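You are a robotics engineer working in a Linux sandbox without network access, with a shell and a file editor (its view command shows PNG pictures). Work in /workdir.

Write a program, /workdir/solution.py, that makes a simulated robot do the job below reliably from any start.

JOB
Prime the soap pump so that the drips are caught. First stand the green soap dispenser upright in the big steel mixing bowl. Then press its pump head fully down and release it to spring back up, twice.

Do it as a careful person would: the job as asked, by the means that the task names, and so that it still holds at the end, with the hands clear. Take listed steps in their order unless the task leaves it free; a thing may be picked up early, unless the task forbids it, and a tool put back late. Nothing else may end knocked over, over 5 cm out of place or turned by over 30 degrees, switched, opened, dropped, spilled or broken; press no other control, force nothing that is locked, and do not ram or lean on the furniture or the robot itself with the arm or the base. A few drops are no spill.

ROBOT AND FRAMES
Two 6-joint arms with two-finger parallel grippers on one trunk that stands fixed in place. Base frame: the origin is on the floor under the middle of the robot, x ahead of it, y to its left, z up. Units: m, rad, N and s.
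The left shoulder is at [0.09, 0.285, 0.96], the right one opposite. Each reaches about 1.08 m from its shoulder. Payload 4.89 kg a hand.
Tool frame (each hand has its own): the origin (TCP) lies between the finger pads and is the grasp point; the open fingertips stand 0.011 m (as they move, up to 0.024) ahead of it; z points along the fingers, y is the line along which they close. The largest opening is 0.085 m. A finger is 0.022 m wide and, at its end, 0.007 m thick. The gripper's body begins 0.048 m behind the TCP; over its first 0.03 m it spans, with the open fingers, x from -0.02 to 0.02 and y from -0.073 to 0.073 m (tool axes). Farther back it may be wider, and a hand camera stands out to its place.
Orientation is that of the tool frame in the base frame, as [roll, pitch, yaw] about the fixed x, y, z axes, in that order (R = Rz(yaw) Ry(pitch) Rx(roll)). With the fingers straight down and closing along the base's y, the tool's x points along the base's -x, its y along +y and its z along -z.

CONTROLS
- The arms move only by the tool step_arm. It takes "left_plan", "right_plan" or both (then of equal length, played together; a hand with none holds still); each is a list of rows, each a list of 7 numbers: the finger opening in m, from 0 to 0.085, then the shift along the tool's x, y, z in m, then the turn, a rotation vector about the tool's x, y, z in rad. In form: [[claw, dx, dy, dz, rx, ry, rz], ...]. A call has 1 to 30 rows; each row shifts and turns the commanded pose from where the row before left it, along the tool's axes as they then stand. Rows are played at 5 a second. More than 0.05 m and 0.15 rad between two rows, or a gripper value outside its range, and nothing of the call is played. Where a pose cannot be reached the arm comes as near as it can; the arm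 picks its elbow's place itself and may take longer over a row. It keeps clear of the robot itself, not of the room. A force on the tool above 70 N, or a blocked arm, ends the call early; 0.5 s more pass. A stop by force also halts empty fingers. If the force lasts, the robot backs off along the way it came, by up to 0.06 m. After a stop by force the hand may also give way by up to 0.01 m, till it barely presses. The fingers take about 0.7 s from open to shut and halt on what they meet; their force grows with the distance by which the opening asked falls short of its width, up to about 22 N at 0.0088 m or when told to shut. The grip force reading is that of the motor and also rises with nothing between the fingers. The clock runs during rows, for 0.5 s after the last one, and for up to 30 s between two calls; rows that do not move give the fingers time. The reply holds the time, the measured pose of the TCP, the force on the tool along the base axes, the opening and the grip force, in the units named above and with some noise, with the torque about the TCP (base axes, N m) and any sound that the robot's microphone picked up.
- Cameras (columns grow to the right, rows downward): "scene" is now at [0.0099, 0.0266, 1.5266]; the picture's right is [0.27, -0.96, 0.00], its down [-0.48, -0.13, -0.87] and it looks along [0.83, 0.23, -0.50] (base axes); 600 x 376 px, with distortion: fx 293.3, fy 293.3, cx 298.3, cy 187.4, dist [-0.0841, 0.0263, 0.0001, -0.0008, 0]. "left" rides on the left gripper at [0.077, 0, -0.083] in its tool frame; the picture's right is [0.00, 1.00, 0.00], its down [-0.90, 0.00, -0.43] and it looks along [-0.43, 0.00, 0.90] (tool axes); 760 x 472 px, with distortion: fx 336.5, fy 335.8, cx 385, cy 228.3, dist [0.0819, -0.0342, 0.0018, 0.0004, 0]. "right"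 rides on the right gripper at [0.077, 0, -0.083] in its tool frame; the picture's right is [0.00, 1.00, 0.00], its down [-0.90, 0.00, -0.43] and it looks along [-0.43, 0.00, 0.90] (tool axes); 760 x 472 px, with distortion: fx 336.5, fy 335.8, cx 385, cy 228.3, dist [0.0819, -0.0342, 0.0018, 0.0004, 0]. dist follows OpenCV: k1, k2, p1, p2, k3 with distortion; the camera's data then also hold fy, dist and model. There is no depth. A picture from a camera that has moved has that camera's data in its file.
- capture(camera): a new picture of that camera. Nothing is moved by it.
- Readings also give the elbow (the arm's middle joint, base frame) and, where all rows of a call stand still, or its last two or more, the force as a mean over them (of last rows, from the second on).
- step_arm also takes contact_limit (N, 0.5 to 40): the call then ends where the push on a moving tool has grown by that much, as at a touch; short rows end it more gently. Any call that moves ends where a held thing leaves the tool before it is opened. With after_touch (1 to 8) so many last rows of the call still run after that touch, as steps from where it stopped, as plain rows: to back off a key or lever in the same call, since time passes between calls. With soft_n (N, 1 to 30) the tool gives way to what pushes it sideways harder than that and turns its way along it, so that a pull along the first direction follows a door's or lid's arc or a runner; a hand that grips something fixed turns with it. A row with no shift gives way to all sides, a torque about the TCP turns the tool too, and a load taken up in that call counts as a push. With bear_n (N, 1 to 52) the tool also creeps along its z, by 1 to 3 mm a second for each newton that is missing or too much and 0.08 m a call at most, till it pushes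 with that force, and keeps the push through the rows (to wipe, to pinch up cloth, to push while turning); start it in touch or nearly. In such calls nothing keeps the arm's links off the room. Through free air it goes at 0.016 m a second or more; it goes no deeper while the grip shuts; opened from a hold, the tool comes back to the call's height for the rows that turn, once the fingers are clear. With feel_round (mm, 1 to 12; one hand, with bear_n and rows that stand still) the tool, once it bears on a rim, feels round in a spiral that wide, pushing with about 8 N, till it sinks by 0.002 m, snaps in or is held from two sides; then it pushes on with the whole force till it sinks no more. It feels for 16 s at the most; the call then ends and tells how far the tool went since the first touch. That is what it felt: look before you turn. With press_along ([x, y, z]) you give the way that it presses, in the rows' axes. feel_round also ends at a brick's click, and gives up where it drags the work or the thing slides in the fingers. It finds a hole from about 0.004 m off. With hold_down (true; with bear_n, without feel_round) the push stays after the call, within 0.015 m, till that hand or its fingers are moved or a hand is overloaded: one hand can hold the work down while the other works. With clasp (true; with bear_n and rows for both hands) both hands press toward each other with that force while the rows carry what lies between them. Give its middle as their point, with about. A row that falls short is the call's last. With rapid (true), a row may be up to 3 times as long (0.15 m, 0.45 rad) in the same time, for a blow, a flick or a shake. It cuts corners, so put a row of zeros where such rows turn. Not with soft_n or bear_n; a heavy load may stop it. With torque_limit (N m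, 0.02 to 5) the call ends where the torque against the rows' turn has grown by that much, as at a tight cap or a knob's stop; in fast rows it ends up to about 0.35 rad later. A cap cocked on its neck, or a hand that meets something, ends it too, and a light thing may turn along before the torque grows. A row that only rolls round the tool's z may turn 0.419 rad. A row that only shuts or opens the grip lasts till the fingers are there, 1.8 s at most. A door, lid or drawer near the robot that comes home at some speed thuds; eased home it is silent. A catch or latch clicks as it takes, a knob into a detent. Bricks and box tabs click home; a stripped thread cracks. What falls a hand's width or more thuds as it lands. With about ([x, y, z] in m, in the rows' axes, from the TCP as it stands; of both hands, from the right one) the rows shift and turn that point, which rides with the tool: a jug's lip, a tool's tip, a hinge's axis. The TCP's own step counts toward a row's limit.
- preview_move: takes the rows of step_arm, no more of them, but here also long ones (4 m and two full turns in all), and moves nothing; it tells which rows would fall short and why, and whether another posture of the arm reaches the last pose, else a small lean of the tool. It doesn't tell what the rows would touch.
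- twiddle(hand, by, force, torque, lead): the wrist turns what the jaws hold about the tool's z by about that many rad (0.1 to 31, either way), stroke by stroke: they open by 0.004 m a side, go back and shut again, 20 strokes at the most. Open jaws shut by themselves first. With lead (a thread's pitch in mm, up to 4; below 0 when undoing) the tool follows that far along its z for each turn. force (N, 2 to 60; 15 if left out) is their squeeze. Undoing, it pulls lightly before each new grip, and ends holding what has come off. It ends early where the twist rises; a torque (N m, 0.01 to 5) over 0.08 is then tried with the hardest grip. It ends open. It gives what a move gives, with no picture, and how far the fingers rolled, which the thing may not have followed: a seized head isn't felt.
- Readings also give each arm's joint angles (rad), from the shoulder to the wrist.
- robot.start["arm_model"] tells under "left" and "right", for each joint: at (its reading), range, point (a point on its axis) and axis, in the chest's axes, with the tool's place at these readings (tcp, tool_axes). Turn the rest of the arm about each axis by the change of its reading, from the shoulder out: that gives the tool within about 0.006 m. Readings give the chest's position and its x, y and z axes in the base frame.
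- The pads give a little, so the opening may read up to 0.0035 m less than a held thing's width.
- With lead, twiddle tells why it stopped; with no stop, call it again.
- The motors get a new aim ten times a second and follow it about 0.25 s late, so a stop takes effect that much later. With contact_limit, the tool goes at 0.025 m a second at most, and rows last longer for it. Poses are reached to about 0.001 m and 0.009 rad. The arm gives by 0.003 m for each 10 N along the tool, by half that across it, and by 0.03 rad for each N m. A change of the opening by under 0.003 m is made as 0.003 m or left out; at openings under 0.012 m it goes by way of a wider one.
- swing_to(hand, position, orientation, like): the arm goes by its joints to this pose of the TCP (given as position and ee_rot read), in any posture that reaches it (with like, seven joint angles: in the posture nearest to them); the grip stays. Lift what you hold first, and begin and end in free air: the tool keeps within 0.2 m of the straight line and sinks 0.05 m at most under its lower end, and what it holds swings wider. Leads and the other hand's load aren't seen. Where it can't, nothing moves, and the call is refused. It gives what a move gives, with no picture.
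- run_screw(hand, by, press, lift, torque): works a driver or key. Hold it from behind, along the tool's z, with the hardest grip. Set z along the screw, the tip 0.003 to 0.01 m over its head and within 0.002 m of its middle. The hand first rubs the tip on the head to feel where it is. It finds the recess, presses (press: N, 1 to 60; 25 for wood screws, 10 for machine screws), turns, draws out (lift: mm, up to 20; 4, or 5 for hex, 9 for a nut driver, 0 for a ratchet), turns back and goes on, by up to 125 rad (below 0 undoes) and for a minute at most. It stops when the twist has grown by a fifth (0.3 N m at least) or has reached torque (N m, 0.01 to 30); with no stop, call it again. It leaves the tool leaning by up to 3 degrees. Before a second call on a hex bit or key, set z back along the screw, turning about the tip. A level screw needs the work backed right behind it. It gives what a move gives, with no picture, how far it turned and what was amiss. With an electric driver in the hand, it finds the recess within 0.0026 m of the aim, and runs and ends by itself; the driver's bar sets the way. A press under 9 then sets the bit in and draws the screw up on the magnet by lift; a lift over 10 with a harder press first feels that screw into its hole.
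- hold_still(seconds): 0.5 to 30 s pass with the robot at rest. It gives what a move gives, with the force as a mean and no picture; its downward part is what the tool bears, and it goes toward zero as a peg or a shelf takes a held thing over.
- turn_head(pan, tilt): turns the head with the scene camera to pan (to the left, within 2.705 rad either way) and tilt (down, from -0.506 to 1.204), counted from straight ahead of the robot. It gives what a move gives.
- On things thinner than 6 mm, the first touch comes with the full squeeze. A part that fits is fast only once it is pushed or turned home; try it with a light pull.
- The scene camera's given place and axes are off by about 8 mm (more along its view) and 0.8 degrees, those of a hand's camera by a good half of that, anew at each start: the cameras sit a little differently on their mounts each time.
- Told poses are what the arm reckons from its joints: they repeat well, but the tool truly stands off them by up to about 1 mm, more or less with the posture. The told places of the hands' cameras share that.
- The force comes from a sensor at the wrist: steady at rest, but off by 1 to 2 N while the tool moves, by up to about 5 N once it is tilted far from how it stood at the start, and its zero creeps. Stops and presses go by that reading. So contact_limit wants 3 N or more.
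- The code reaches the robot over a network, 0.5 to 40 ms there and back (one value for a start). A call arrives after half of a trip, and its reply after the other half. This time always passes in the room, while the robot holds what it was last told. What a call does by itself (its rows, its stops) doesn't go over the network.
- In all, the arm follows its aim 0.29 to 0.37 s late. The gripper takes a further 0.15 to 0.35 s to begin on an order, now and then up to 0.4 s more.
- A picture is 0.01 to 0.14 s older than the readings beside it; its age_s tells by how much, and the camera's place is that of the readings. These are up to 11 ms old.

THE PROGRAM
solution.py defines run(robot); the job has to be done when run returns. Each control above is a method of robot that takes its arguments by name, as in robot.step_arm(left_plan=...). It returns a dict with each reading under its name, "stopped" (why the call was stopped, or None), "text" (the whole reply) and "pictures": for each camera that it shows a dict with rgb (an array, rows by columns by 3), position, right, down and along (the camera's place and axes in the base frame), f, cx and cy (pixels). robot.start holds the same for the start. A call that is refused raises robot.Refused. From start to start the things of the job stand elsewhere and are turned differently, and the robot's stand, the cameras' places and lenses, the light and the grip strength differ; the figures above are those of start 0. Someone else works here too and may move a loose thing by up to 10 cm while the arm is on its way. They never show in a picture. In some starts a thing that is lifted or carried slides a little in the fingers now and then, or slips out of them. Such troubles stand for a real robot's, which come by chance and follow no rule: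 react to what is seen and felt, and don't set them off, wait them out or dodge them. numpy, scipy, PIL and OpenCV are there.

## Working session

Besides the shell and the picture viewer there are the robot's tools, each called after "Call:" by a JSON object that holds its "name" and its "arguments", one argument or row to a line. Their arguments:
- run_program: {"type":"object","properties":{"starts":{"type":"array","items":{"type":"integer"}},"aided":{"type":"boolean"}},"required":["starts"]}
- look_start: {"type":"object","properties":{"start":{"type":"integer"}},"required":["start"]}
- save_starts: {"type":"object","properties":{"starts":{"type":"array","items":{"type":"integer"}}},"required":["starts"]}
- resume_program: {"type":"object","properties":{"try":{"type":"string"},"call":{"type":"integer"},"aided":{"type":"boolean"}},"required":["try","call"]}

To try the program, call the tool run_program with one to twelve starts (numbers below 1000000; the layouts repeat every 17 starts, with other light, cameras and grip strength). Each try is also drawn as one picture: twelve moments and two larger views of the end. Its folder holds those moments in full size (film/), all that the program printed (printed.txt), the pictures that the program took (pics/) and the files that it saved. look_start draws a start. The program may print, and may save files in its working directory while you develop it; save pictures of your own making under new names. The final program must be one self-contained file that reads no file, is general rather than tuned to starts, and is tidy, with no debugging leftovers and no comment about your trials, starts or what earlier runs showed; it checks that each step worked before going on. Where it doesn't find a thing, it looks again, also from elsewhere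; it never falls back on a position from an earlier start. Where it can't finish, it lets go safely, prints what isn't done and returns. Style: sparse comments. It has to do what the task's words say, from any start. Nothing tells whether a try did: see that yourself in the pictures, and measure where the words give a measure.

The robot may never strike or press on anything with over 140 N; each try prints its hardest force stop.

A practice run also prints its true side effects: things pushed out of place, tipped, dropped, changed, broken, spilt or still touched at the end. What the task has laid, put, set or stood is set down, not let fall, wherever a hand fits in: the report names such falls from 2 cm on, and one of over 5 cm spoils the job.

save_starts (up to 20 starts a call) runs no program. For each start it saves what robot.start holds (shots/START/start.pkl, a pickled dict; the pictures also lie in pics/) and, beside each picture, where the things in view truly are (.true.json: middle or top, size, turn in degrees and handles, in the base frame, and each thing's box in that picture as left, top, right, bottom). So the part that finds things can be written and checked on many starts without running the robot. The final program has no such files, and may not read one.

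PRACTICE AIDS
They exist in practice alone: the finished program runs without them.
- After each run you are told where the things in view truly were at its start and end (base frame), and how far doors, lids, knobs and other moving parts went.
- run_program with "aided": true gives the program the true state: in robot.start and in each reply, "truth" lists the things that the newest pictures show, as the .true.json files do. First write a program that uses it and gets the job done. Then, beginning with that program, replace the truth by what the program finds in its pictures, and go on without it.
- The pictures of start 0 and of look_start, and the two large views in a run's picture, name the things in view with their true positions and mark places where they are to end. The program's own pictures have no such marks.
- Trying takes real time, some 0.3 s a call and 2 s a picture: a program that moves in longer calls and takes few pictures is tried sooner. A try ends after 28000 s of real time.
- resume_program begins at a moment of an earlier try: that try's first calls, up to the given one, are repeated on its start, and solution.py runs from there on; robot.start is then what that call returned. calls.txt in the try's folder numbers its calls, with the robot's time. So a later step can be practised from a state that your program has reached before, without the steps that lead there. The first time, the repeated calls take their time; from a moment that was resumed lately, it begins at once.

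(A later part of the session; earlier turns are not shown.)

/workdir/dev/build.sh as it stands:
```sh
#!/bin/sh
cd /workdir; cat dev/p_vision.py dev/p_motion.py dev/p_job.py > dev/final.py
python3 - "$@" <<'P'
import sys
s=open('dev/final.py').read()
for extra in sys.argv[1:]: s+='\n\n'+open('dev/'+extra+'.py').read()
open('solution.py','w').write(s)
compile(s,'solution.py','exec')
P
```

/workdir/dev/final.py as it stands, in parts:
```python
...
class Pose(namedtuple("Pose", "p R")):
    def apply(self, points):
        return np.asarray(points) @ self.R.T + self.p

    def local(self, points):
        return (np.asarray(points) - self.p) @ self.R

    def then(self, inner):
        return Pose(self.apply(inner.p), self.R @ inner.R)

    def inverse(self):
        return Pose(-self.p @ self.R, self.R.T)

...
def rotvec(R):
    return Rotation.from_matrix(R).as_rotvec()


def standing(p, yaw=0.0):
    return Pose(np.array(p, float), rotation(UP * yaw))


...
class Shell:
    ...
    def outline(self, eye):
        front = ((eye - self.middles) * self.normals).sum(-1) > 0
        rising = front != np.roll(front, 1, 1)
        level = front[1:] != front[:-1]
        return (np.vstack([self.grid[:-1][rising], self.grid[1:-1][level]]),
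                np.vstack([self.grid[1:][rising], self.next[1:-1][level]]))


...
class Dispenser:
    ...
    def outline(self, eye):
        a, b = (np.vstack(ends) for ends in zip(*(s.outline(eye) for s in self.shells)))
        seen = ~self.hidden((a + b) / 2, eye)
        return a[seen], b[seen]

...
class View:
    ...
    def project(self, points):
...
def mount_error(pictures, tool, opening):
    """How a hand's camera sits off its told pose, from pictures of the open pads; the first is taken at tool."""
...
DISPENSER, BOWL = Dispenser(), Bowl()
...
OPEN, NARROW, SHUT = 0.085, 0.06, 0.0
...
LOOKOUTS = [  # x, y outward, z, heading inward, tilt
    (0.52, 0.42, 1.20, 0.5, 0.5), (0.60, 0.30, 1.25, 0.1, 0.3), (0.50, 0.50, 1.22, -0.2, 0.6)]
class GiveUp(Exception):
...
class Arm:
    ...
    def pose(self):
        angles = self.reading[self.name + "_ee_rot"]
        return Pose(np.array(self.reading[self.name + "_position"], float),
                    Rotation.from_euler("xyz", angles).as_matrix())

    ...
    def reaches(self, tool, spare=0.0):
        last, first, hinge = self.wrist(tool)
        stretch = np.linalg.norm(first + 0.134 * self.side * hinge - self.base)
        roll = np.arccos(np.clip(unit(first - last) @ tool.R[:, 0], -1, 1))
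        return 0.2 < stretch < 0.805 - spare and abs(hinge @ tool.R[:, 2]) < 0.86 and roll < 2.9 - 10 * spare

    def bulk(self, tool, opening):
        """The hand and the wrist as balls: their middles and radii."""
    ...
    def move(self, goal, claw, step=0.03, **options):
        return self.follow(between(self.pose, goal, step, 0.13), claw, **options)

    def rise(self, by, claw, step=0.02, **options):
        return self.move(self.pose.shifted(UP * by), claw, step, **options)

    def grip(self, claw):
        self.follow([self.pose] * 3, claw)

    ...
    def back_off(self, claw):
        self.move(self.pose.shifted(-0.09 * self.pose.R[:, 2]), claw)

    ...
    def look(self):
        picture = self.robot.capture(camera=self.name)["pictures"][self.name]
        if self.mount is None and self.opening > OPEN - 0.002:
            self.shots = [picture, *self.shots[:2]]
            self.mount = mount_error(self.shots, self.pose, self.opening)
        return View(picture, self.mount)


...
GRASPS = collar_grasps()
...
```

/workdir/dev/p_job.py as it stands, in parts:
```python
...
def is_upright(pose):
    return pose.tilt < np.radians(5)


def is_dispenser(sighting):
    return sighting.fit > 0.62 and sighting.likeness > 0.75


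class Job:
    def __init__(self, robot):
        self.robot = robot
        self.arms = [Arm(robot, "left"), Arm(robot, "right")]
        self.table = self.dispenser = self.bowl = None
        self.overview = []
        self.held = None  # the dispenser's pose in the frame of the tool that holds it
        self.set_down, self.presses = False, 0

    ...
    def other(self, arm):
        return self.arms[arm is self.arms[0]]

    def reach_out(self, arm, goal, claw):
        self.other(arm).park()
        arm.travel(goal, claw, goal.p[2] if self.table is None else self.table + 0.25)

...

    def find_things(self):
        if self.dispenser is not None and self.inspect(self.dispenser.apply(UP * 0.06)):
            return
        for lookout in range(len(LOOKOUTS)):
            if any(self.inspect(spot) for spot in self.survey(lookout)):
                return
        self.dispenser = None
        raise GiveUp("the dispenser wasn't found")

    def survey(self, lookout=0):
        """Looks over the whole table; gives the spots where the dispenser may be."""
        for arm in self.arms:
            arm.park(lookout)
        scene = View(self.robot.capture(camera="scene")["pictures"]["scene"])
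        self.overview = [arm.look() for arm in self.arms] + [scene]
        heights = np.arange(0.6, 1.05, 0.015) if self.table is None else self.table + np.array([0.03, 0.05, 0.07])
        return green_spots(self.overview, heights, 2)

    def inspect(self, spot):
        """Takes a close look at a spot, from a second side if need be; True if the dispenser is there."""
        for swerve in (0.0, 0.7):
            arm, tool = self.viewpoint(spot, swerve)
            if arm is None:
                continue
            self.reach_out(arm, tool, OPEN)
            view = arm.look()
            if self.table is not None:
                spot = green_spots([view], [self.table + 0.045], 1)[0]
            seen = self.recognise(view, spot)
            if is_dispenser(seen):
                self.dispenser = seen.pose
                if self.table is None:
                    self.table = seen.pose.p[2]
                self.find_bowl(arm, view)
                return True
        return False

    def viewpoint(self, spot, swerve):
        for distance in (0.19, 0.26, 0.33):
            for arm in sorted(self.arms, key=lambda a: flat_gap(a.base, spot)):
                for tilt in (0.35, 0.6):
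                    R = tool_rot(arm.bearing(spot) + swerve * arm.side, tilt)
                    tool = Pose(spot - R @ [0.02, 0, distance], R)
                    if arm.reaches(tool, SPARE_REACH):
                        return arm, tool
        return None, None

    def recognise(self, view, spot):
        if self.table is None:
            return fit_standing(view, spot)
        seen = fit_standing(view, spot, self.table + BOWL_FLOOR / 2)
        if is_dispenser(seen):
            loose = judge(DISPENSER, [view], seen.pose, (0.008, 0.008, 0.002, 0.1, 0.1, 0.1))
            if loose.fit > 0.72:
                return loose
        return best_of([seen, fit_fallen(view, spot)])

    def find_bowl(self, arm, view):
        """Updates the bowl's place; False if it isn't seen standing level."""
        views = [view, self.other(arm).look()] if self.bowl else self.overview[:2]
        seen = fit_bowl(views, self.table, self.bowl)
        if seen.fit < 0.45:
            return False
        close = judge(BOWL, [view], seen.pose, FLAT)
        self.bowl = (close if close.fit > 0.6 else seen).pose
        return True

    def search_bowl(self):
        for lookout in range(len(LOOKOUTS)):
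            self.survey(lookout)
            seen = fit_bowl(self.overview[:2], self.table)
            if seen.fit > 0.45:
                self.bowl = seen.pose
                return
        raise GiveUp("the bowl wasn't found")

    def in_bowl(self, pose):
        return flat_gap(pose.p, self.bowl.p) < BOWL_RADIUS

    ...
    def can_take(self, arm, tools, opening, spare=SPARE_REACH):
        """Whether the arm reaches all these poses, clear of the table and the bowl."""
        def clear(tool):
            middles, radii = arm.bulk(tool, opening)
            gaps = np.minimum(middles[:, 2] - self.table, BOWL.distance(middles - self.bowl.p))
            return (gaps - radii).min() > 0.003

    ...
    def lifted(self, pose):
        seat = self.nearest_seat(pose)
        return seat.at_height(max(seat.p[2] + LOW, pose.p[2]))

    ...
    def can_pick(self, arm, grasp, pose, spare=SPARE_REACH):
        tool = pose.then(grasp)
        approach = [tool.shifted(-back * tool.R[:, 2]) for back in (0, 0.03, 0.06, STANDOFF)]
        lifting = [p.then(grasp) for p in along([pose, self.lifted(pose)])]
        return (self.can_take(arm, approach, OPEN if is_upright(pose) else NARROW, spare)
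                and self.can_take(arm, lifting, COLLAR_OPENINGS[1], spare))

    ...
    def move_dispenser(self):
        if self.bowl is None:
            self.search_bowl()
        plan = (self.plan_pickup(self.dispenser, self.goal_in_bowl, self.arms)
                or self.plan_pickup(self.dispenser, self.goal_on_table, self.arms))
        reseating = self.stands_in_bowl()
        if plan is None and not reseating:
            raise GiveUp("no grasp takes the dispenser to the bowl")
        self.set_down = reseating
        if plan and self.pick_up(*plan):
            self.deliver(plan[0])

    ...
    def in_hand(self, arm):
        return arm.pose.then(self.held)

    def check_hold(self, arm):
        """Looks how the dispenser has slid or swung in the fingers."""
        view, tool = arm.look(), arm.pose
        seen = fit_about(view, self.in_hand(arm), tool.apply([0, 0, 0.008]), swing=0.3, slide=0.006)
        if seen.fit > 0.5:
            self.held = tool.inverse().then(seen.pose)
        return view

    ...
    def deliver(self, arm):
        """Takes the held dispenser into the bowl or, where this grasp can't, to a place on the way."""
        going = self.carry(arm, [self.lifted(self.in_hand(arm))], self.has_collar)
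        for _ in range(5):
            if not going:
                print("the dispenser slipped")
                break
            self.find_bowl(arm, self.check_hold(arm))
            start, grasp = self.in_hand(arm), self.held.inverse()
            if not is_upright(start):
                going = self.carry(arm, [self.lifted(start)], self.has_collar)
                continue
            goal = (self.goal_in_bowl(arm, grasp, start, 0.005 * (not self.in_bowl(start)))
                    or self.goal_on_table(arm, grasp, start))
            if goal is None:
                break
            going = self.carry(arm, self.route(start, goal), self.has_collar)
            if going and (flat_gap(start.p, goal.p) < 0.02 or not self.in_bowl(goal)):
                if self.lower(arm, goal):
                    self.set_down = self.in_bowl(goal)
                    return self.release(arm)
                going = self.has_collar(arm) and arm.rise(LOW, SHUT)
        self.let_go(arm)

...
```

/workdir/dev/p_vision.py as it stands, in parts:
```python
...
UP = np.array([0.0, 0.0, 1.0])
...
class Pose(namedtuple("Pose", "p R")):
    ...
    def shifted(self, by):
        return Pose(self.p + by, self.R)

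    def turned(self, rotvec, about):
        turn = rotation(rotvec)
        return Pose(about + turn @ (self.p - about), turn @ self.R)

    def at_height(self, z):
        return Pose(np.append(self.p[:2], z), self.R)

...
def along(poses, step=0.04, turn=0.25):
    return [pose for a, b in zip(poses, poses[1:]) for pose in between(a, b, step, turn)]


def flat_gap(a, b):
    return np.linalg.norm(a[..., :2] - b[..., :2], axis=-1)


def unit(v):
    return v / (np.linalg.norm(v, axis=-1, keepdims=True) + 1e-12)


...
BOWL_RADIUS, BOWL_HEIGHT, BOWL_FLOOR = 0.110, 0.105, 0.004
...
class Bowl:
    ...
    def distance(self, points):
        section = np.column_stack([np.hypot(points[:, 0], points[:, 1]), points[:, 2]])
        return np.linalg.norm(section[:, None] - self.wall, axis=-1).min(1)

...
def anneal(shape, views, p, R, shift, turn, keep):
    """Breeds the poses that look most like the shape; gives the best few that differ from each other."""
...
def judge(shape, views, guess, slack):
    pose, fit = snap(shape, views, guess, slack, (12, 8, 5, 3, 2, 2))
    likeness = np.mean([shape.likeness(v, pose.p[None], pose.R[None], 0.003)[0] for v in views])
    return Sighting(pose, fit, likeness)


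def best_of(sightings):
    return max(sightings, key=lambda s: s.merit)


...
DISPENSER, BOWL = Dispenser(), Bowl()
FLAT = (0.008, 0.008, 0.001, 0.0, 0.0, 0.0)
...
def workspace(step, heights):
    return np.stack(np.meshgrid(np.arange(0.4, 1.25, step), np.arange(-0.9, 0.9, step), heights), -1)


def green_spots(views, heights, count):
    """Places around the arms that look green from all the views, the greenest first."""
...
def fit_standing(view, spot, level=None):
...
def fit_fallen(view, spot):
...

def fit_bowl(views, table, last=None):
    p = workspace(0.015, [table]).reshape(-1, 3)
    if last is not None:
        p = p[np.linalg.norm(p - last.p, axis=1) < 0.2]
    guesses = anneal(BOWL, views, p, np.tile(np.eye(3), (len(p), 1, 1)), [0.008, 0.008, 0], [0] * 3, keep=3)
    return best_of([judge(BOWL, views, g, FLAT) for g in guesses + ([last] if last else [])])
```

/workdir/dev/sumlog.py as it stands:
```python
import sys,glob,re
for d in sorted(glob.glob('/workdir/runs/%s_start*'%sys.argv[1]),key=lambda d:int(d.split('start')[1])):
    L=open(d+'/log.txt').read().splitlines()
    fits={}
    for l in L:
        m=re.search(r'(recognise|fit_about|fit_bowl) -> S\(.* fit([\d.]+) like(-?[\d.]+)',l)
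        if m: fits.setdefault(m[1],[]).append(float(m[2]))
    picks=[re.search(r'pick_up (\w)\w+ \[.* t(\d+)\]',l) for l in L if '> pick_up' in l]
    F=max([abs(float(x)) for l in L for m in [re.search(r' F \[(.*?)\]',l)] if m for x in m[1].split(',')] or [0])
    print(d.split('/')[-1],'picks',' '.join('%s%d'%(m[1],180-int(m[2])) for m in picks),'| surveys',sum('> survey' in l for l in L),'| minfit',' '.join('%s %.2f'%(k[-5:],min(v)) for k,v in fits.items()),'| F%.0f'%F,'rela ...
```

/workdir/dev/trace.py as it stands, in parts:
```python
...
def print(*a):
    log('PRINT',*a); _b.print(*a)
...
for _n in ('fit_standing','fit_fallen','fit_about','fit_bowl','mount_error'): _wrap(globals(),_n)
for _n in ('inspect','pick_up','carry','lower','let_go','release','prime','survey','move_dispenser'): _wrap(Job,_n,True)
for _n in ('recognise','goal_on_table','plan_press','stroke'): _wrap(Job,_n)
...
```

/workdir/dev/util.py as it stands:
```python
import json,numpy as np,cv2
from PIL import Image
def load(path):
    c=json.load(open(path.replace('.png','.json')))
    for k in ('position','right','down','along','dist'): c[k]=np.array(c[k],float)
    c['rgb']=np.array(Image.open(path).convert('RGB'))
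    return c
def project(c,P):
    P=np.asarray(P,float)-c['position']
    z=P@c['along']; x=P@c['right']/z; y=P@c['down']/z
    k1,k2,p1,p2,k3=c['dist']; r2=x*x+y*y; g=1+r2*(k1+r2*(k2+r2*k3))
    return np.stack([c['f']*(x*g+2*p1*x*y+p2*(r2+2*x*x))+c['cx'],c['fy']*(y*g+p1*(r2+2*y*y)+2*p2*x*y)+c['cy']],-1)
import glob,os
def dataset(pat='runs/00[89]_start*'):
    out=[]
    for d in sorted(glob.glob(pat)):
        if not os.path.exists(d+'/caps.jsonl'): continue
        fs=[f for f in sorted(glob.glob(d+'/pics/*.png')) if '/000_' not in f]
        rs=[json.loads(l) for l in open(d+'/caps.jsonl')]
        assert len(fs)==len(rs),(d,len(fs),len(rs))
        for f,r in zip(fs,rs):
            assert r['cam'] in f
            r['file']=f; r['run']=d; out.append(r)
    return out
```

```bash
cd /workdir; cat > dev/dv.py <<'E'
import sys,re; sys.path.insert(0,'/workdir/dev')
from util import *
exec(open('/workdir/dev/final.py').read())
def mounts(run):
    out={}
    for h in ('left','right'):
        fs=sorted(glob.glob(run+'/pics/*_%s.png'%h))
        c=load(fs[1]); x,y,z,hd,t=LOOKOUTS[0]; s=1 if h=='left' else -1
        cam=View(c).pose; Rc=np.column_stack([[0,1,0],[-0.9,0,-0.43],[-0.43,0,0.9]])
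        import pickle
        tool=cam.then(CAM.inverse())
        out[h]=mount_error([c,load(fs[0])],tool,0.0851)
    return out
_s=__import__('pickle').load(open('/workdir/shots/0/start.pkl','rb'))
CAM=Pose(np.array(_s['left_position']),Rotation.from_euler('xyz',_s['left_ee_rot']).as_matrix()).inverse().then(View(_s['pictures']['left']).pose)
def vw(run,name,M): return View(load(glob.glob(run+'/pics/'+name+'*.png')[0]),M.get(glob.glob(run+'/pics/'+name+'*.png')[0].split('_')[-1][:-4]))
def over(v,items,S=1,crop=None):
    im=cv2.resize(np.clip(v.rgb,0,255).astype(np.uint8),None,fx=S,fy=S,interpolation=cv2.INTER_CUBIC)
    for (shape,P),col in zip(items,[(0,255,255),(255,0,255),(255,255,0)]):
        a,b=shape.outline(P.local(v.eye))
        for p,q in zip(v.project(P.apply(a)),v.project(P.apply(b))):
            if abs(p).max()<3000 and abs(q).max()<3000: cv2.line(im,tuple(((p+.5)*S*16-8).astype(int)),tuple(((q+.5)*S*16-8).astype(int)),col,1,cv2.LINE_AA,4)
    if crop: c=v.project(items[0][1].apply(items[0][0].middle))*S; im=cv2.getRectSubPix(im,crop,tuple(map(float,c)))
    return im
E
python3 - <<'E'
exec(open('/workdir/dev/dv.py').read())
run='runs/011_start14'; M=mounts(run); print({k:(np.round(m.p,4),np.round(rotvec(m.R),4)) for k,m in M.items()})
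T=standing([0.921,0.299,0.75]); G=standing([0.935,0.32,0.747])
a=over(vw(run,'028',M),[(BOWL,T),(BOWL,G)]); b=over(vw(run,'029',M),[(BOWL,T),(BOWL,G)],4,(760,472)); c=over(vw(run,'039',M),[(BOWL,T),(BOWL,G)]);  d=over(vw(run,'007',M),[(BOWL,T),(BOWL,G)],4,(760,472))
Image.fromarray(np.vstack([np.hstack([a,b]),np.hstack([c,d])])).save('m.png')
E
```

```text
{'left': (array([-0.0003, -0.0028,  0.0049]), array([ 0.0006, -0.0008, -0.0006])), 'right': (array([-0.0001, -0.0043, -0.0068]), array([0.0007, 0.0012, 0.0038]))}
```

View /workdir/m.png

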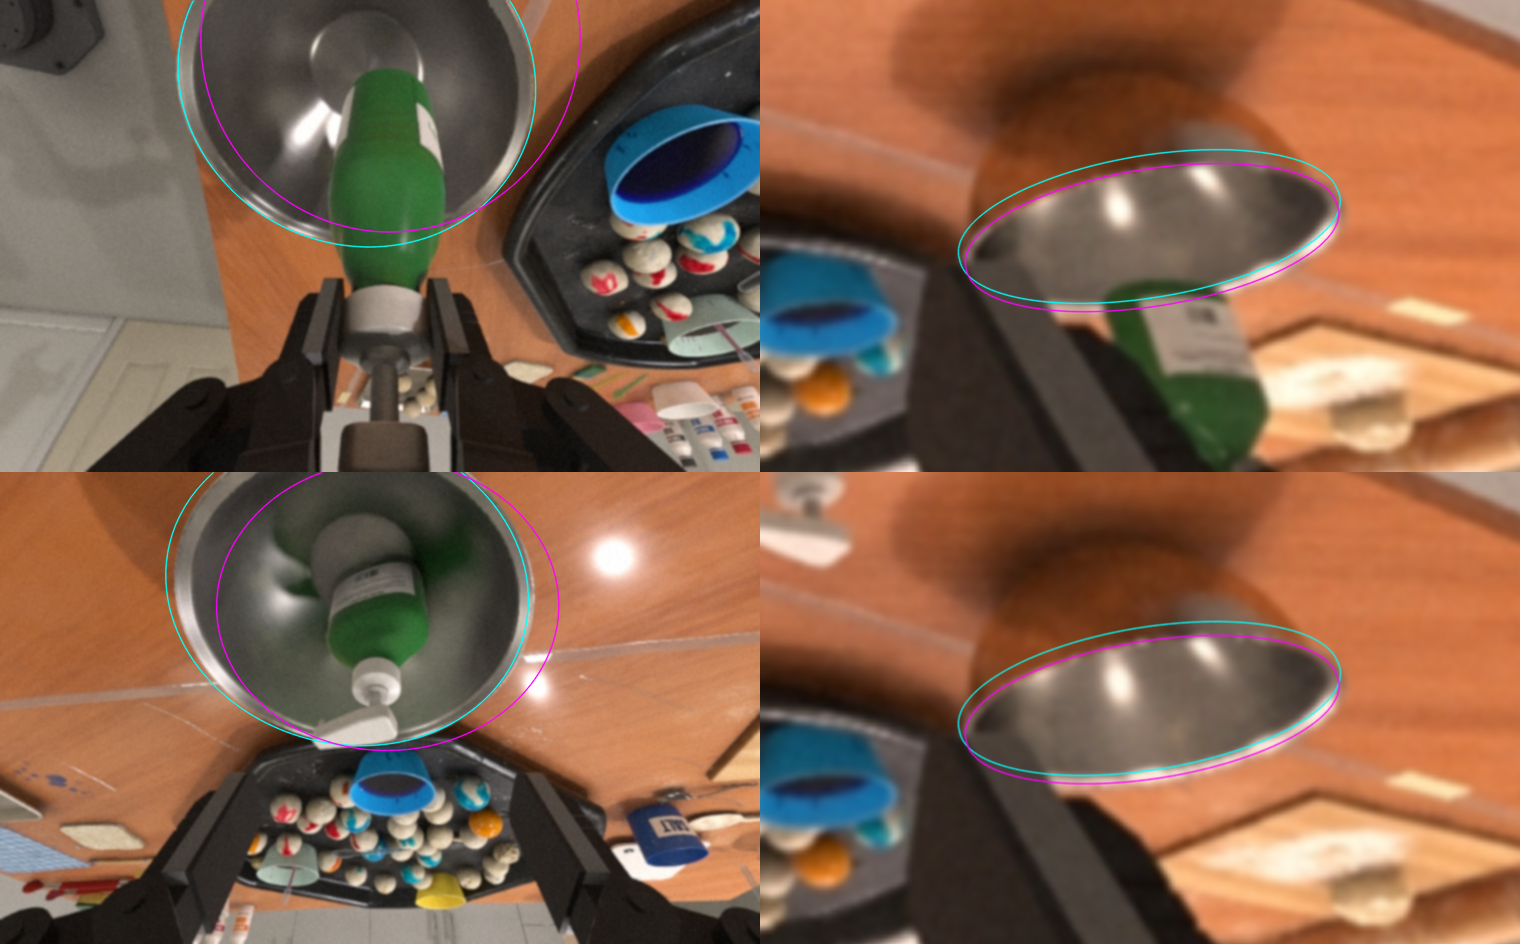

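```bash
cd /workdir; python3 - <<'E'
s=open('dev/p_vision.py').read()
a=s.index("def fit_bowl")
s=s[:a]+'''def fit_bowl(views, table, near=None):
    p = workspace(0.015, [table]).reshape(-1, 3)
    if near is not None:
        p = np.vstack([p[flat_gap(p, near) < 0.17], [*near[:2], table]])
    guesses = anneal(BOWL, views, p, np.tile(np.eye(3), (len(p), 1, 1)), [0.008, 0.008, 0], [0] * 3, keep=3)
    return best_of([judge(BOWL, views, g, FLAT) for g in [*guesses, standing(p[-1])]])
'''
open('dev/p_vision.py','w').write(s)
s=open('dev/p_job.py').read()
a=s.index("    def find_things"); b=s.index("    def survey")
s=s[:a]+'''    def find_things(self):
        arm, view = self.find_dispenser()
        self.bowl_tipped = False
        if self.bowl is None:
            self.search_bowl(self.overview)
        if self.track_bowl(arm, view):
            return
        if self.dispenser.tilt > 0.5 and flat_gap(self.dispenser.p, self.bowl.p) < 0.2:
            # The bowl is rocked over by the dispenser's weight, and will come back under its foot.
            self.bowl, self.bowl_tipped = standing(self.dispenser.p).at_height(self.table), True
        else:
            self.search_bowl()

    def find_dispenser(self):
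        def spots():
            if self.dispenser is not None:
                yield self.dispenser.apply(UP * 0.06)
            for lookout in range(len(LOOKOUTS)):
                yield from self.survey(lookout)

        for spot in spots():
            for swerve in (0.0, 0.7):
                arm, tool = self.viewpoint(spot, swerve)
                if arm is None:
                    continue
                self.reach_out(arm, tool, OPEN)
                view = arm.look()
                if self.table is not None:
                    spot = green_spots([view], [self.table + 0.045], 1)[0]
                seen = self.recognise(view, spot)
                if seen.fit > 0.62 and seen.likeness > 0.75:
                    self.dispenser = seen.pose
                    self.table = seen.pose.p[2] if self.table is None else self.table
                    return arm, view
        self.dispenser = None
        raise GiveUp("the dispenser wasn't found")

'''+s[b:]
a=s.index("    def inspect"); b=s.index("    def viewpoint")
s=s[:a]+s[b:]
a=s.index("    def recognise"); b=s.index("    def in_bowl")
s=s[:a]+'''    def recognise(self, view, spot):
        if self.table is None:
            return fit_standing(view, spot)
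        seen = fit_standing(view, spot, self.table + BOWL_FLOOR / 2)
        seen = judge(DISPENSER, [view], seen.pose, (0.008, 0.008, 0.003, 0.05, 0.05, 0.1))
        return seen if seen.fit > 0.75 else best_of([seen, fit_fallen(view, spot)])

    def search_bowl(self, views=None):
        for lookout in range(len(LOOKOUTS)):
            if lookout or views is None:
                self.survey(lookout)
            seen = fit_bowl(self.overview[:2], self.table)
            if seen.fit > 0.45:
                self.bowl = seen.pose
                return
        raise GiveUp("the bowl wasn't found")

    def track_bowl(self, arm, view):
        """Follows the bowl in a close view or, more roughly, from the other hand; False if neither shows it."""
        seen = fit_bowl([view], self.table, self.bowl.p)
        if seen.fit > 0.6 and seen.likeness > 0.25:
            self.bowl = seen.pose
            return True
        seen = fit_bowl([self.other(arm).look()], self.table, self.bowl.p)
        if seen.fit > 0.45 and flat_gap(seen.pose.p, self.bowl.p) > 0.035:
            self.bowl = seen.pose
        return seen.fit > 0.45

'''+s[b:]
s=s.replace('''def is_dispenser(sighting):
    return sighting.fit > 0.62 and sighting.likeness > 0.75


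''','')
s=s.replace("self.find_bowl(arm, self.check_hold(arm))","self.bowl_tipped = False\n            self.track_bowl(arm, self.check_hold(arm))")
s=s.replace('''        if self.bowl is None:
            self.search_bowl()
        plan =''','''        plan =''')
s=s.replace("        self.overview = []\n","        self.overview, self.bowl_tipped = [], False\n")
s=s.replace('''            gaps = np.minimum(middles[:, 2] - self.table, BOWL.distance(middles - self.bowl.p))
''','''            gaps = middles[:, 2] - self.table
            if not self.bowl_tipped:
                gaps = np.minimum(gaps, BOWL.distance(middles - self.bowl.p))
''')
s=s.replace('''            return False
        tool = self.dispenser.then(grasp)
        arm.move(tool.shifted(-0.07''','''            return False
        if is_upright(self.dispenser) and not self.in_bowl(self.dispenser):
            self.table = self.dispenser.p[2]
        tool = self.dispenser.then(grasp)
        arm.move(tool.shifted(-0.07''')
open('dev/p_job.py','w').write(s)
s=open('dev/trace.py').read()
s=s.replace("'inspect',","'find_dispenser',")
open('dev/trace.py','w').write(s)
E
cat > dev/x_fric.py <<'E'
def _deliver(self,arm):
    for i in range(8):
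        arm.rise(-0.002,SHUT)
    for i in range(8):
        arm.rise(0.002,SHUT)
    arm.grip(OPEN); arm.back_off(OPEN)
    raise GiveUp('test')
Job.deliver=_deliver
E
dev/build.sh trace x_fric
```

```text
(no output)
```

Call:
{"name": "run_program", "arguments": {
  "starts": [5,10],
  "aided": true
}}

```text
start 5: the program ran to its end; ended at 48 s after 34 calls; force stops 0; side effects: none; picture: runs/012_start5/film.png
truly, at the start (base frame, m): soap dispenser middle [0.9, -0.282, 0.818], turned 0.0 degrees; mixing bowl top [0.787, 0.188, 0.754], turned 10.0 degrees; soap dispenser pump middle [0.89, -0.282, 0.908], slid to -0.0 (shut 0.0, open 0.013); steel mixing bowl middle [0.787, 0.188, 0.802], turned 10.0 degrees
truly, at the end (base frame, m): soap dispenser middle [0.901, -0.282, 0.818], turned 0.0 degrees; mixing bowl top [0.787, 0.188, 0.754], turned 10.0 degrees; soap dispenser pump middle [0.891, -0.282, 0.908], slid to -0.0 (shut 0.0, open 0.013)
truly, parts that move: soap dispenser pump slides from 0 (shut) to 13 (open) mm: -0 at the start, -0 to -0 on the way, -0 at the end
stopped because test; not done: standing the dispenser in the bowl, press 1 of the pump, press 2 of the pump

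start 10: the program ran to its end; ended at 56 s after 34 calls; force stops 0; side effects: none; picture: runs/012_start10/film.png
truly, at the start (base frame, m): soap dispenser middle [0.784, -0.188, 0.818], turned 72.0 degrees; mixing bowl top [0.847, 0.221, 0.754], turned 6.0 degrees; soap dispenser pump middle [0.781, -0.197, 0.908], slid to -0.0 (shut 0.0, open 0.013)
truly, at the end (base frame, m): soap dispenser middle [0.783, -0.187, 0.818], turned 72.0 degrees; soap dispenser pump middle [0.78, -0.197, 0.908], slid to -0.0 (shut 0.0, open 0.013)
truly, parts that move: soap dispenser pump slides from 0 (shut) to 13 (open) mm: -0 at the start, -0 to -0 on the way, -0 at the end
stopped because test; not done: standing the dispenser in the bowl, press 1 of the pump, press 2 of the pump
```

```bash
cd /workdir; grep -h "step" runs/012_start*/log.txt | cut -c17-100
```

```text
 step l 5 [0.7843, -0.1857, 0.883] F [0.8, 1.5, 0.5] o 0.0304 
 step l 3 [0.7843, -0.1857, 0.883] F [0.3, 1.5, 3.7] o 0.0304 
 step l 3 [0.7843, -0.1856, 0.883] F [-0.1, 1.7, 7.0] o 0.0304 
 step l 3 [0.7843, -0.1856, 0.883] F [-0.2, 1.9, 10.3] o 0.0304 
 step l 3 [0.7843, -0.1856, 0.8829] F [-0.7, 1.9, 13.5] o 0.0304 
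 step l 3 [0.7844, -0.1856, 0.8829] F [-1.2, 2.2, 16.5] o 0.0304 
 step l 3 [0.7845, -0.1857, 0.8828] F [-1.7, 2.6, 19.8] o 0.0304 
 step l 3 [0.7847, -0.1857, 0.8816] F [-2.2, 2.3, 21.4] o 0.0304 
 step l 3 [0.7846, -0.1857, 0.8798] F [-2.1, 2.0, 21.1] o 0.0304 
 step l 3 [0.7847, -0.1858, 0.8797] F [-1.9, 1.8, 18.4] o 0.0304 
 step l 3 [0.7845, -0.1857, 0.8797] F [0.5, 1.6, 14.4] o 0.0304 
 step l 3 [0.7847, -0.1858, 0.8798] F [-0.9, 2.0, 12.1] o 0.0304 
 step l 3 [0.7845, -0.1858, 0.8797] F [1.0, 1.5, 8.6] o 0.0304 
 step l 3 [0.7848, -0.1859, 0.8798] F [0.2, 1.4, 5.9] o 0.0304 
 step l 3 [0.7844, -0.1858, 0.8798] F [2.2, 1.6, 3.3] o 0.0304 
 step l 3 [0.7844, -0.186, 0.8799] F [0.5, 1.1, 0.8] o 0.0304 
 step l 3 [0.7846, -0.1854, 0.8831] F [0.7, 1.3, 0.2] o 0.0304 
 step r 5 [0.8948, -0.2817, 0.8829] F [-0.8, -0.9, -0.3] o 0.0309 
 step r 3 [0.8948, -0.2818, 0.8829] F [-1.3, -1.2, 2.7] o 0.0309 
 step r 3 [0.8948, -0.2818, 0.8828] F [-2.0, -0.9, 5.7] o 0.0309 
 step r 3 [0.8948, -0.2819, 0.8828] F [-2.7, -1.1, 9.1] o 0.0309 
 step r 3 [0.8949, -0.2819, 0.8828] F [-3.6, -1.1, 12.4] o 0.0309 
 step r 3 [0.895, -0.2819, 0.8828] F [-4.6, -1.4, 15.3] o 0.0309 
 step r 3 [0.8951, -0.2818, 0.8828] F [-4.8, -1.4, 18.9] o 0.0309 
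 step r 3 [0.8952, -0.2818, 0.8827] F [-5.7, -1.5, 21.8] o 0.0309 
 step r 3 [0.8953, -0.2817, 0.8827] F [-6.2, -1.3, 25.1] o 0.0309 
 step r 3 [0.8951, -0.2818, 0.8826] F [-2.7, -1.6, 21.6] o 0.0309 
 step r 3 [0.8954, -0.2819, 0.8828] F [-4.8, -1.2, 18.7] o 0.0309 
 step r 3 [0.8953, -0.2819, 0.8828] F [-1.7, -0.8, 15.0] o 0.0309 
 step r 3 [0.8953, -0.2819, 0.8828] F [-2.1, -0.8, 11.5] o 0.0309 
 step r 3 [0.8953, -0.282, 0.8828] F [-0.5, -0.6, 8.3] o 0.0309 
 step r 3 [0.8955, -0.2819, 0.8828] F [-2.8, -0.8, 5.8] o 0.0309 
 step r 3 [0.8953, -0.282, 0.8828] F [0.4, -0.5, 2.4] o 0.0309 
 step r 3 [0.8954, -0.282, 0.8828] F [-0.7, -0.5, -0.4] o 0.0309 
```

```bash
cd /workdir; cat > dev/x_drop.py <<'E'
_carry=Job.carry
def _inject(self,arm,stops,gripping):
    if not hasattr(self,'_rng'):
        self._rng=np.random.default_rng(int(self.robot.start['pictures']['scene']['rgb'].astype(int).sum())); self._done=False
        self._mode=self._rng.choice(MODES)
    if not self._done and len(stops)>1 and self.in_bowl(stops[-1]) and gripping==self.has_collar:
        if self._mode=='topple':
            p=self.in_hand(arm); a=p.yaw+self._rng.choice([0,np.pi])+self._rng.normal()*0.4
            q=p.turned(0.5*np.array([np.cos(a),np.sin(a),0]),p.p)
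            if not _carry(self,arm,[q],gripping): return False
        else:
            if not _carry(self,arm,stops[:-1],gripping): return False
            p=self.in_hand(arm); d=self._rng.uniform(*{'rim':(0.04,0.12),'out':(0.12,0.16),'in':(0.0,0.05)}[self._mode])
            if not _carry(self,arm,[stops[-1].shifted(unit((p.p-stops[-1].p)*[1,1,0])*d)],gripping): return False
            self._mode+=' %.3f'%d
        self._done=True; print('FORCED',self._mode)
        arm.grip(OPEN); arm.grip(SHUT)
        return False
    return _carry(self,arm,stops,gripping)
Job.carry=_inject
E
echo "MODES=['topple']" > dev/x_m.py; dev/build.sh trace x_m x_drop
```

```text
(no output)
```

Call:
{"name": "run_program", "arguments": {
  "starts": [0,1,4,6,9,14],
  "aided": true
}}

```text
start 0: the program ran to its end; ended at 129 s after 82 calls; force stops 0; side effects: none; picture: runs/013_start0/film.png
truly, at the start (base frame, m): soap dispenser middle [0.933, 0.02, 0.818], turned 95.0 degrees; mixing bowl top [0.954, 0.262, 0.754], turned 98.0 degrees; soap dispenser pump middle [0.934, 0.01, 0.908], slid to -0.0 (shut 0.0, open 0.013)
truly, at the end (base frame, m): soap dispenser middle [0.953, 0.263, 0.822], turned 95.0 degrees; soap dispenser pump middle [0.954, 0.254, 0.912], slid to -0.0 (shut 0.0, open 0.013)
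truly, parts that move: soap dispenser pump slides from 0 (shut) to 13 (open) mm: -0 at the start, -0 to 13 on the way, -0 at the end
FORCED topple
the dispenser slipped
the dispenser slipped
press 1: down 15 mm to the stop, 20 N
press 2: down 15 mm to the stop, 20 N

start 1: the program ran to its end; ended at 124 s after 72 calls; force stops 0; side effects: none; picture: runs/013_start1/film.png
truly, at the start (base frame, m): soap dispenser middle [0.78, -0.118, 0.818], turned 178.0 degrees; mixing bowl top [0.845, 0.3, 0.754], turned 93.0 degrees; soap dispenser pump middle [0.79, -0.118, 0.908], slid to -0.0 (shut 0.0, open 0.013); steel mixing bowl middle [0.845, 0.3, 0.802], turned 93.0 degrees
truly, at the end (base frame, m): soap dispenser middle [0.844, 0.299, 0.822], turned 175.0 degrees; soap dispenser pump middle [0.854, 0.298, 0.912], slid to -0.0 (shut 0.0, open 0.013)
truly, parts that move: soap dispenser pump slides from 0 (shut) to 13 (open) mm: -0 at the start, -0 to 13 on the way, -0 at the end
FORCED topple
the dispenser slipped
press 1: down 14 mm to the stop, 18 N
press 2: down 14 mm to the stop, 18 N

start 4: the program ran to its end; ended at 121 s after 68 calls; force stops 0; side effects: none; picture: runs/013_start4/film.png
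truly, at the start (base frame, m): soap dispenser middle [0.807, -0.103, 0.818], turned 24.0 degrees; mixing bowl top [0.879, 0.364, 0.754], turned -90.0 degrees; soap dispenser pump middle [0.798, -0.107, 0.908], slid to -0.0 (shut 0.0, open 0.013)
truly, at the end (base frame, m): soap dispenser middle [0.879, 0.363, 0.822], turned 13.0 degrees; soap dispenser pump middle [0.869, 0.361, 0.912], slid to -0.0 (shut 0.0, open 0.013)
truly, parts that move: soap dispenser pump slides from 0 (shut) to 13 (open) mm: -0 at the start, -0 to 13 on the way, -0 at the end
FORCED topple
the dispenser slipped
press 1: down 13 mm to the stop, 20 N
press 2: down 13 mm to the stop, 21 N

start 6: the program ran to its end; ended at 141 s after 89 calls; force stops 0; side effects: none; picture: runs/013_start6/film.png
truly, at the start (base frame, m): soap dispenser middle [0.904, -0.273, 0.818], turned -126.0 degrees; mixing bowl top [0.832, 0.287, 0.754], turned -54.0 degrees; soap dispenser pump middle [0.91, -0.265, 0.908], slid to -0.0 (shut 0.0, open 0.013)
truly, at the end (base frame, m): soap dispenser middle [0.834, 0.288, 0.822], turned -157.0 degrees; soap dispenser pump middle [0.843, 0.291, 0.912], slid to -0.0 (shut 0.0, open 0.013)
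truly, parts that move: soap dispenser pump slides from 0 (shut) to 13 (open) mm: -0 at the start, -0 to 13 on the way, -0 at the end
FORCED topple
the dispenser slipped
the dispenser slipped
press 1: down 13 mm to the stop, 23 N
press 2: down 13 mm to the stop, 21 N

start 9: the program ran to its end; ended at 140 s after 87 calls; force stops 0; side effects: none; picture: runs/013_start9/film.png
truly, at the start (base frame, m): soap dispenser middle [0.952, -0.156, 0.818], turned 81.0 degrees; soap dispenser pump middle [0.95, -0.166, 0.908], slid to -0.0 (shut 0.0, open 0.013)
truly, at the end (base frame, m): soap dispenser middle [0.958, 0.298, 0.822], turned 6.0 degrees; soap dispenser pump middle [0.948, 0.297, 0.912], slid to -0.0 (shut 0.0, open 0.013)
truly, parts that move: soap dispenser pump slides from 0 (shut) to 13 (open) mm: -0 at the start, -0 to 13 on the way, -0 at the end
FORCED topple
the dispenser slipped
press 1: down 13 mm to the stop, 18 N
press 2: down 13 mm to the stop, 19 N

start 14: the program ran to its end; ended at 124 s after 76 calls; force stops 0; side effects: none; picture: runs/013_start14/film.png
truly, at the start (base frame, m): soap dispenser middle [0.792, -0.086, 0.818], turned 93.0 degrees; soap dispenser pump middle [0.793, -0.096, 0.908], slid to -0.0 (shut 0.0, open 0.013)
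truly, at the end (base frame, m): soap dispenser middle [0.921, 0.299, 0.822], turned 102.0 degrees; soap dispenser pump middle [0.923, 0.29, 0.912], slid to -0.0 (shut 0.0, open 0.013)
truly, parts that move: soap dispenser pump slides from 0 (shut) to 13 (open) mm: -0 at the start, -0 to 13 on the way, -0 at the end
FORCED topple
the dispenser slipped
press 1: down 15 mm to the stop, 22 N
press 2: down 15 mm to the stop, 22 N
```

```bash
cd /workdir; python3 dev/sumlog.py 013
```

```text
013_start0 picks l30 l30 l30 | surveys 1 | minfit gnise 0.84 _bowl 0.00 about 0.72 | F21  5.8  
013_start1 picks l20 l20 | surveys 1 | minfit gnise 0.84 _bowl 0.16 about 0.70 | F18  4.7  
013_start4 picks l20 l20 | surveys 1 | minfit gnise 0.80 _bowl 0.15 about 0.79 | F21  4.2  
013_start6 picks r50 r50 r50 | surveys 1 | minfit gnise 0.79 _bowl 0.00 about 0.35 | F23  6.5  
013_start9 picks r20 l20 l20 | surveys 1 | minfit gnise 0.80 _bowl 0.22 about 0.72 | F19 relay 5.9  
013_start14 picks l20 l20 | surveys 1 | minfit gnise 0.77 _bowl 0.00 about 0.72 | F22  4.8  
```

```bash
cd /workdir; python3 - <<'E'
s=open('dev/x_drop.py').read()
s=s.replace("q=p.turned(0.5*np.array([np.cos(a),np.sin(a),0]),p.p)","q=p.turned(0.85*np.array([np.cos(a),np.sin(a),0]),p.p)\n            if not self.can_take(arm,[q.then(self.held.inverse())],0.085,0): q=p.turned(-0.85*np.array([np.cos(a),np.sin(a),0]),p.p)")
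s=s.replace("arm.grip(OPEN); arm.grip(SHUT)","arm.grip(OPEN); arm.back_off(OPEN); arm.grip(SHUT)")
open('dev/x_drop.py','w').write(s)
E
dev/build.sh trace x_m x_drop
```

```text
(no output)
```

Call:
{"name": "run_program", "arguments": {
  "starts": [0,1,4,6,9,14],
  "aided": true
}}

```text
start 0: the program ran to its end; ended at 50 s after 30 calls; force stops 0; side effects: soap tipped; picture: runs/014_start0/film.png
truly, at the start (base frame, m): soap dispenser middle [0.933, 0.02, 0.818], turned 95.0 degrees; mixing bowl top [0.954, 0.262, 0.754], turned 98.0 degrees; soap dispenser pump middle [0.934, 0.01, 0.908], slid to -0.0 (shut 0.0, open 0.013)
truly, at the end (base frame, m): soap dispenser middle [0.849, 0.053, 0.774], turned 67.0 degrees; soap dispenser pump middle [0.762, 0.08, 0.774], slid to -0.0 (shut 0.0, open 0.013)
truly, parts that move: soap dispenser pump slides from 0 (shut) to 13 (open) mm: -0 at the start, -0 to -0 on the way, -0 at the end
FORCED topple
the dispenser slipped
stopped because no grasp takes the dispenser to the bowl; not done: standing the dispenser in the bowl, press 1 of the pump, press 2 of the pump

start 1: the program ran to its end; ended at 55 s after 29 calls; force stops 0; side effects: soap tipped; picture: runs/014_start1/film.png
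truly, at the start (base frame, m): soap dispenser middle [0.78, -0.118, 0.818], turned 178.0 degrees; mixing bowl top [0.845, 0.3, 0.754], turned 93.0 degrees; soap dispenser pump middle [0.79, -0.118, 0.908], slid to -0.0 (shut 0.0, open 0.013); steel mixing bowl middle [0.845, 0.3, 0.802], turned 93.0 degrees
truly, at the end (base frame, m): soap dispenser middle [0.794, -0.034, 0.774], turned 167.0 degrees; mixing bowl top [0.845, 0.3, 0.754], turned 93.0 degrees; soap dispenser pump middle [0.824, 0.051, 0.773], slid to -0.0 (shut 0.0, open 0.013)
truly, parts that move: soap dispenser pump slides from 0 (shut) to 13 (open) mm: -0 at the start, -0 to -0 on the way, -0 at the end
FORCED topple
the dispenser slipped
stopped because no grasp takes the dispenser to the bowl; not done: standing the dispenser in the bowl, press 1 of the pump, press 2 of the pump

start 4: the program ran to its end; ended at 55 s after 29 calls; force stops 0; side effects: soap tipped; picture: runs/014_start4/film.png
truly, at the start (base frame, m): soap dispenser middle [0.807, -0.103, 0.818], turned 24.0 degrees; mixing bowl top [0.879, 0.364, 0.754], turned -90.0 degrees; soap dispenser pump middle [0.798, -0.107, 0.908], slid to -0.0 (shut 0.0, open 0.013)
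truly, at the end (base frame, m): soap dispenser middle [0.746, -0.054, 0.774], turned 65.0 degrees; mixing bowl top [0.879, 0.364, 0.754], turned -90.0 degrees; soap dispenser pump middle [0.661, -0.024, 0.773], slid to -0.0 (shut 0.0, open 0.013)
truly, parts that move: soap dispenser pump slides from 0 (shut) to 13 (open) mm: -0 at the start, -0 to -0 on the way, -0 at the end
FORCED topple
the dispenser slipped
stopped because no grasp takes the dispenser to the bowl; not done: standing the dispenser in the bowl, press 1 of the pump, press 2 of the pump

start 6: the program ran to its end; ended at 47 s after 28 calls; force stops 0; side effects: soap tipped; picture: runs/014_start6/film.png
truly, at the start (base frame, m): soap dispenser middle [0.904, -0.273, 0.818], turned -126.0 degrees; mixing bowl top [0.832, 0.287, 0.754], turned -54.0 degrees; soap dispenser pump middle [0.91, -0.265, 0.908], slid to -0.0 (shut 0.0, open 0.013)
truly, at the end (base frame, m): soap dispenser middle [0.816, -0.262, 0.774], turned -86.0 degrees; mixing bowl top [0.832, 0.287, 0.754], turned -54.0 degrees; soap dispenser pump middle [0.726, -0.258, 0.773], slid to -0.0 (shut 0.0, open 0.013)
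truly, parts that move: soap dispenser pump slides from 0 (shut) to 13 (open) mm: -0 at the start, -0 to -0 on the way, -0 at the end
FORCED topple
the dispenser slipped
stopped because no grasp takes the dispenser to the bowl; not done: standing the dispenser in the bowl, press 1 of the pump, press 2 of the pump

start 9: the program ran to its end; ended at 79 s after 45 calls; force stops 0; side effects: soap tipped; picture: runs/014_start9/film.png
truly, at the start (base frame, m): soap dispenser middle [0.952, -0.156, 0.818], turned 81.0 degrees; soap dispenser pump middle [0.95, -0.166, 0.908], slid to -0.0 (shut 0.0, open 0.013)
truly, at the end (base frame, m): soap dispenser middle [0.851, 0.145, 0.774], turned 24.0 degrees; mixing bowl top [0.957, 0.298, 0.754], turned -14.0 degrees; soap dispenser pump middle [0.806, 0.223, 0.773], slid to -0.0 (shut 0.0, open 0.013)
truly, parts that move: soap dispenser pump slides from 0 (shut) to 13 (open) mm: -0 at the start, -0 to -0 on the way, -0 at the end
FORCED topple
the dispenser slipped
stopped because no grasp takes the dispenser to the bowl; not done: standing the dispenser in the bowl, press 1 of the pump, press 2 of the pump

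start 14: the program ran to its end; ended at 68 s after 44 calls; force stops 0; side effects: soap tipped; soap on the floor; picture: runs/014_start14/film.png
truly, at the start (base frame, m): soap dispenser middle [0.792, -0.086, 0.818], turned 93.0 degrees; soap dispenser pump middle [0.793, -0.096, 0.908], slid to -0.0 (shut 0.0, open 0.013)
truly, at the end (base frame, m): soap dispenser middle [0.339, -0.402, 0.024], turned 146.0 degrees
truly, parts that move: soap dispenser pump slides from 0 (shut) to 13 (open) mm: -0 at the start, -0 to -0 on the way, -0 at the end
FORCED topple
the dispenser slipped
stopped because the dispenser wasn't found; not done: standing the dispenser in the bowl, press 1 of the pump, press 2 of the pump
```

```bash
cd /workdir; python3 dev/sumlog.py 014
```

```text
014_start0 picks l30 | surveys 1 | minfit gnise 0.41 _bowl 0.00 about 0.75 | F2  3.4  
014_start1 picks l20 | surveys 1 | minfit gnise 0.87 _bowl 0.00 about 0.83 | F3  2.7  
014_start4 picks l20 | surveys 1 | minfit gnise 0.84 _bowl 0.48 about 0.81 | F3  2.8  
014_start6 picks r50 | surveys 1 | minfit gnise 0.63 _bowl 0.00 about 0.71 | F3  2.6  
014_start9 picks r20 l20 | surveys 1 | minfit gnise 0.89 _bowl 0.34 about 0.73 | F3 relay 3.8  
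014_start14 picks l20 | surveys 4 | minfit gnise 0.43 _bowl 0.00 about 0.76 | F5  2.7  
```

```bash
cd /workdir; for s in 0 1 6; do grep -A30 FORCED runs/014_start$s/log.txt | grep -E "fit_|recog|truth" | cut -c1-130; echo; done; cat > dev/fake.py <<'E'
exec(open('/workdir/dev/dv.py').read())
class FR: start=_s
def job(disp,bowl):
    j=Job(FR); j.table=0.75; j.dispenser=disp; j.bowl=standing([*bowl,0.75]); j.table_is_bare=lambda p: 0.68<p[0]<1.0
    return j
def lying(c,dirn,flip):
    z=np.array([np.cos(dirn),np.sin(dirn),0]); x=np.cross(UP,z)*flip
    return Pose(np.array([*c,0.7745])-0.068*z,np.column_stack([x,np.cross(z,x),z]))
E
python3 - <<'E'
exec(open('/workdir/dev/fake.py').read())
P=lying((0.816,-0.262),np.pi,1); j=job(P,(0.832,0.287)); a=j.arms[1]
for g,c in GRASPS:
    t=P.then(g)
    if t.R[2,2]<-0.8 and abs(t.R[2,1])<0.2:
        m,r=a.bulk(t,NARROW)
        print(np.round(t.R[:,2],2),np.round(t.R[:,0],2),a.reaches(t),np.round((m[:,2]-0.75-r).min(),3),[a.reaches(p.then(g)) for p in along([P,j.lifted(P)])],j.can_pick(a,g,P))
E
```

```text
 26  42.2        truth left ([0.849, 0.053, 0.774], 67.0, 90) ([0.954, 0.262, 0.802], 0)
 26  42.2    fit_standing -> S([0.829 0.071 0.751 y173 t0] fit0.30 like0.52) 
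 26  42.2    fit_fallen -> S([0.900 0.037 0.810 y-62 t126] fit0.41 like1.68) 
 26  42.2    recognise -> S([0.900 0.037 0.810 y-62 t126] fit0.41 like1.68) 
 28  45.5        truth left ([0.849, 0.053, 0.774], 67.0, 90) ([0.954, 0.262, 0.802], 0)
 28  45.5    fit_standing -> S([0.847 0.045 0.751 y-55 t0] fit0.28 like0.51) 
 28  45.5    fit_fallen -> S([0.912 0.026 0.774 y-115 t90] fit0.96 like1.88) 
 28  45.5    recognise -> S([0.912 0.026 0.774 y-115 t90] fit0.96 like1.88) 
 28  45.5    fit_bowl -> S([0.961 0.263 0.748 y0 t0] fit0.58 like0.27) 
 29  45.5        truth right ([0.849, 0.053, 0.774], 67.0, 90) ([0.954, 0.262, 0.802], 0)
 29  45.5    fit_bowl -> S([0.957 0.268 0.749 y0 t0] fit0.70 like0.43) 

 27  50.5        truth right ([0.794, -0.034, 0.774], 167.0, 90) ([0.845, 0.3, 0.802], 0)
 27  50.5    fit_standing -> S([0.801 -0.005 0.752 y-115 t0] fit0.21 like0.39) 
 27  50.5    fit_fallen -> S([0.779 -0.101 0.774 y-11 t91] fit0.92 like1.61) 
 27  50.5    recognise -> S([0.779 -0.101 0.774 y-11 t91] fit0.92 like1.61) 
 27  50.5    fit_bowl -> S([0.851 0.299 0.749 y0 t0] fit0.47 like0.15) 
 28  50.5        truth left ([0.794, -0.034, 0.774], 167.0, 90) ([0.845, 0.3, 0.802], 0)
 28  50.5    fit_bowl -> S([0.842 0.299 0.749 y0 t0] fit0.89 like0.90) 

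 26  42.8        truth right ([0.816, -0.262, 0.774], -86.0, 90) None
 26  42.8    fit_standing -> S([0.785 -0.277 0.752 y-128 t0] fit0.25 like0.80) 
 26  42.8    fit_fallen -> S([0.785 -0.287 0.849 y-101 t136] fit0.63 like1.12) 
 26  42.8    recognise -> S([0.785 -0.287 0.849 y-101 t136] fit0.63 like1.12) 
 26  42.8    fit_bowl -> S([0.794 0.112 0.750 y0 t0] fit0.00 like0.12) 
 27  42.8        truth left ([0.816, -0.262, 0.774], -86.0, 90) None
 27  42.8    fit_bowl -> S([0.835 0.285 0.750 y0 t0] fit0.73 like0.56) 

[ 0.34  0.16 -0.93] [-0.94  0.06 -0.34] True 0.008 [np.True_, np.True_, np.True_, np.True_, np.False_, np.False_, np.False_] False
[ 0.34  0.   -0.94] [-0.94  0.   -0.34] True 0.013 [np.True_, np.True_, np.True_, np.False_, np.False_, np.False_, np.False_] False
[ 0.5   0.   -0.87] [-0.87  0.   -0.5 ] True 0.013 [np.True_, np.True_, np.True_, np.True_, np.False_, np.False_, np.False_] False
[ 0.34 -0.16 -0.93] [-0.94 -0.06 -0.34] True 0.008 [np.True_, np.True_, np.True_, np.False_, np.False_, np.False_, np.False_] False
[ 0.5  -0.15 -0.85] [-0.87 -0.09 -0.49] True 0.008 [np.True_, np.True_, np.True_, np.True_, np.False_, np.False_, np.False_] False
[ 0.34  0.16 -0.93] [ 0.94 -0.06  0.34] False 0.008 [np.False_, np.False_, np.False_, np.False_, np.False_, np.False_, np.False_] False
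[ 0.5   0.   -0.87] [ 0.87 -0.    0.5 ] False 0.013 [np.False_, np.False_, np.False_, np.False_, np.False_, np.False_, np.False_] False
[ 0.34  0.   -0.94] [ 0.94 -0.    0.34] False 0.013 [np.False_, np.False_, np.False_, np.False_, np.False_, np.False_, np.False_] False
[ 0.5  -0.15 -0.85] [0.87 0.09 0.49] False 0.008 [np.False_, np.False_, np.False_, np.False_, np.False_, np.False_, np.False_] False
[ 0.34 -0.16 -0.93] [0.94 0.06 0.34] False 0.008 [np.False_, np.False_, np.False_, np.False_, np.False_, np.False_, np.False_] False
```

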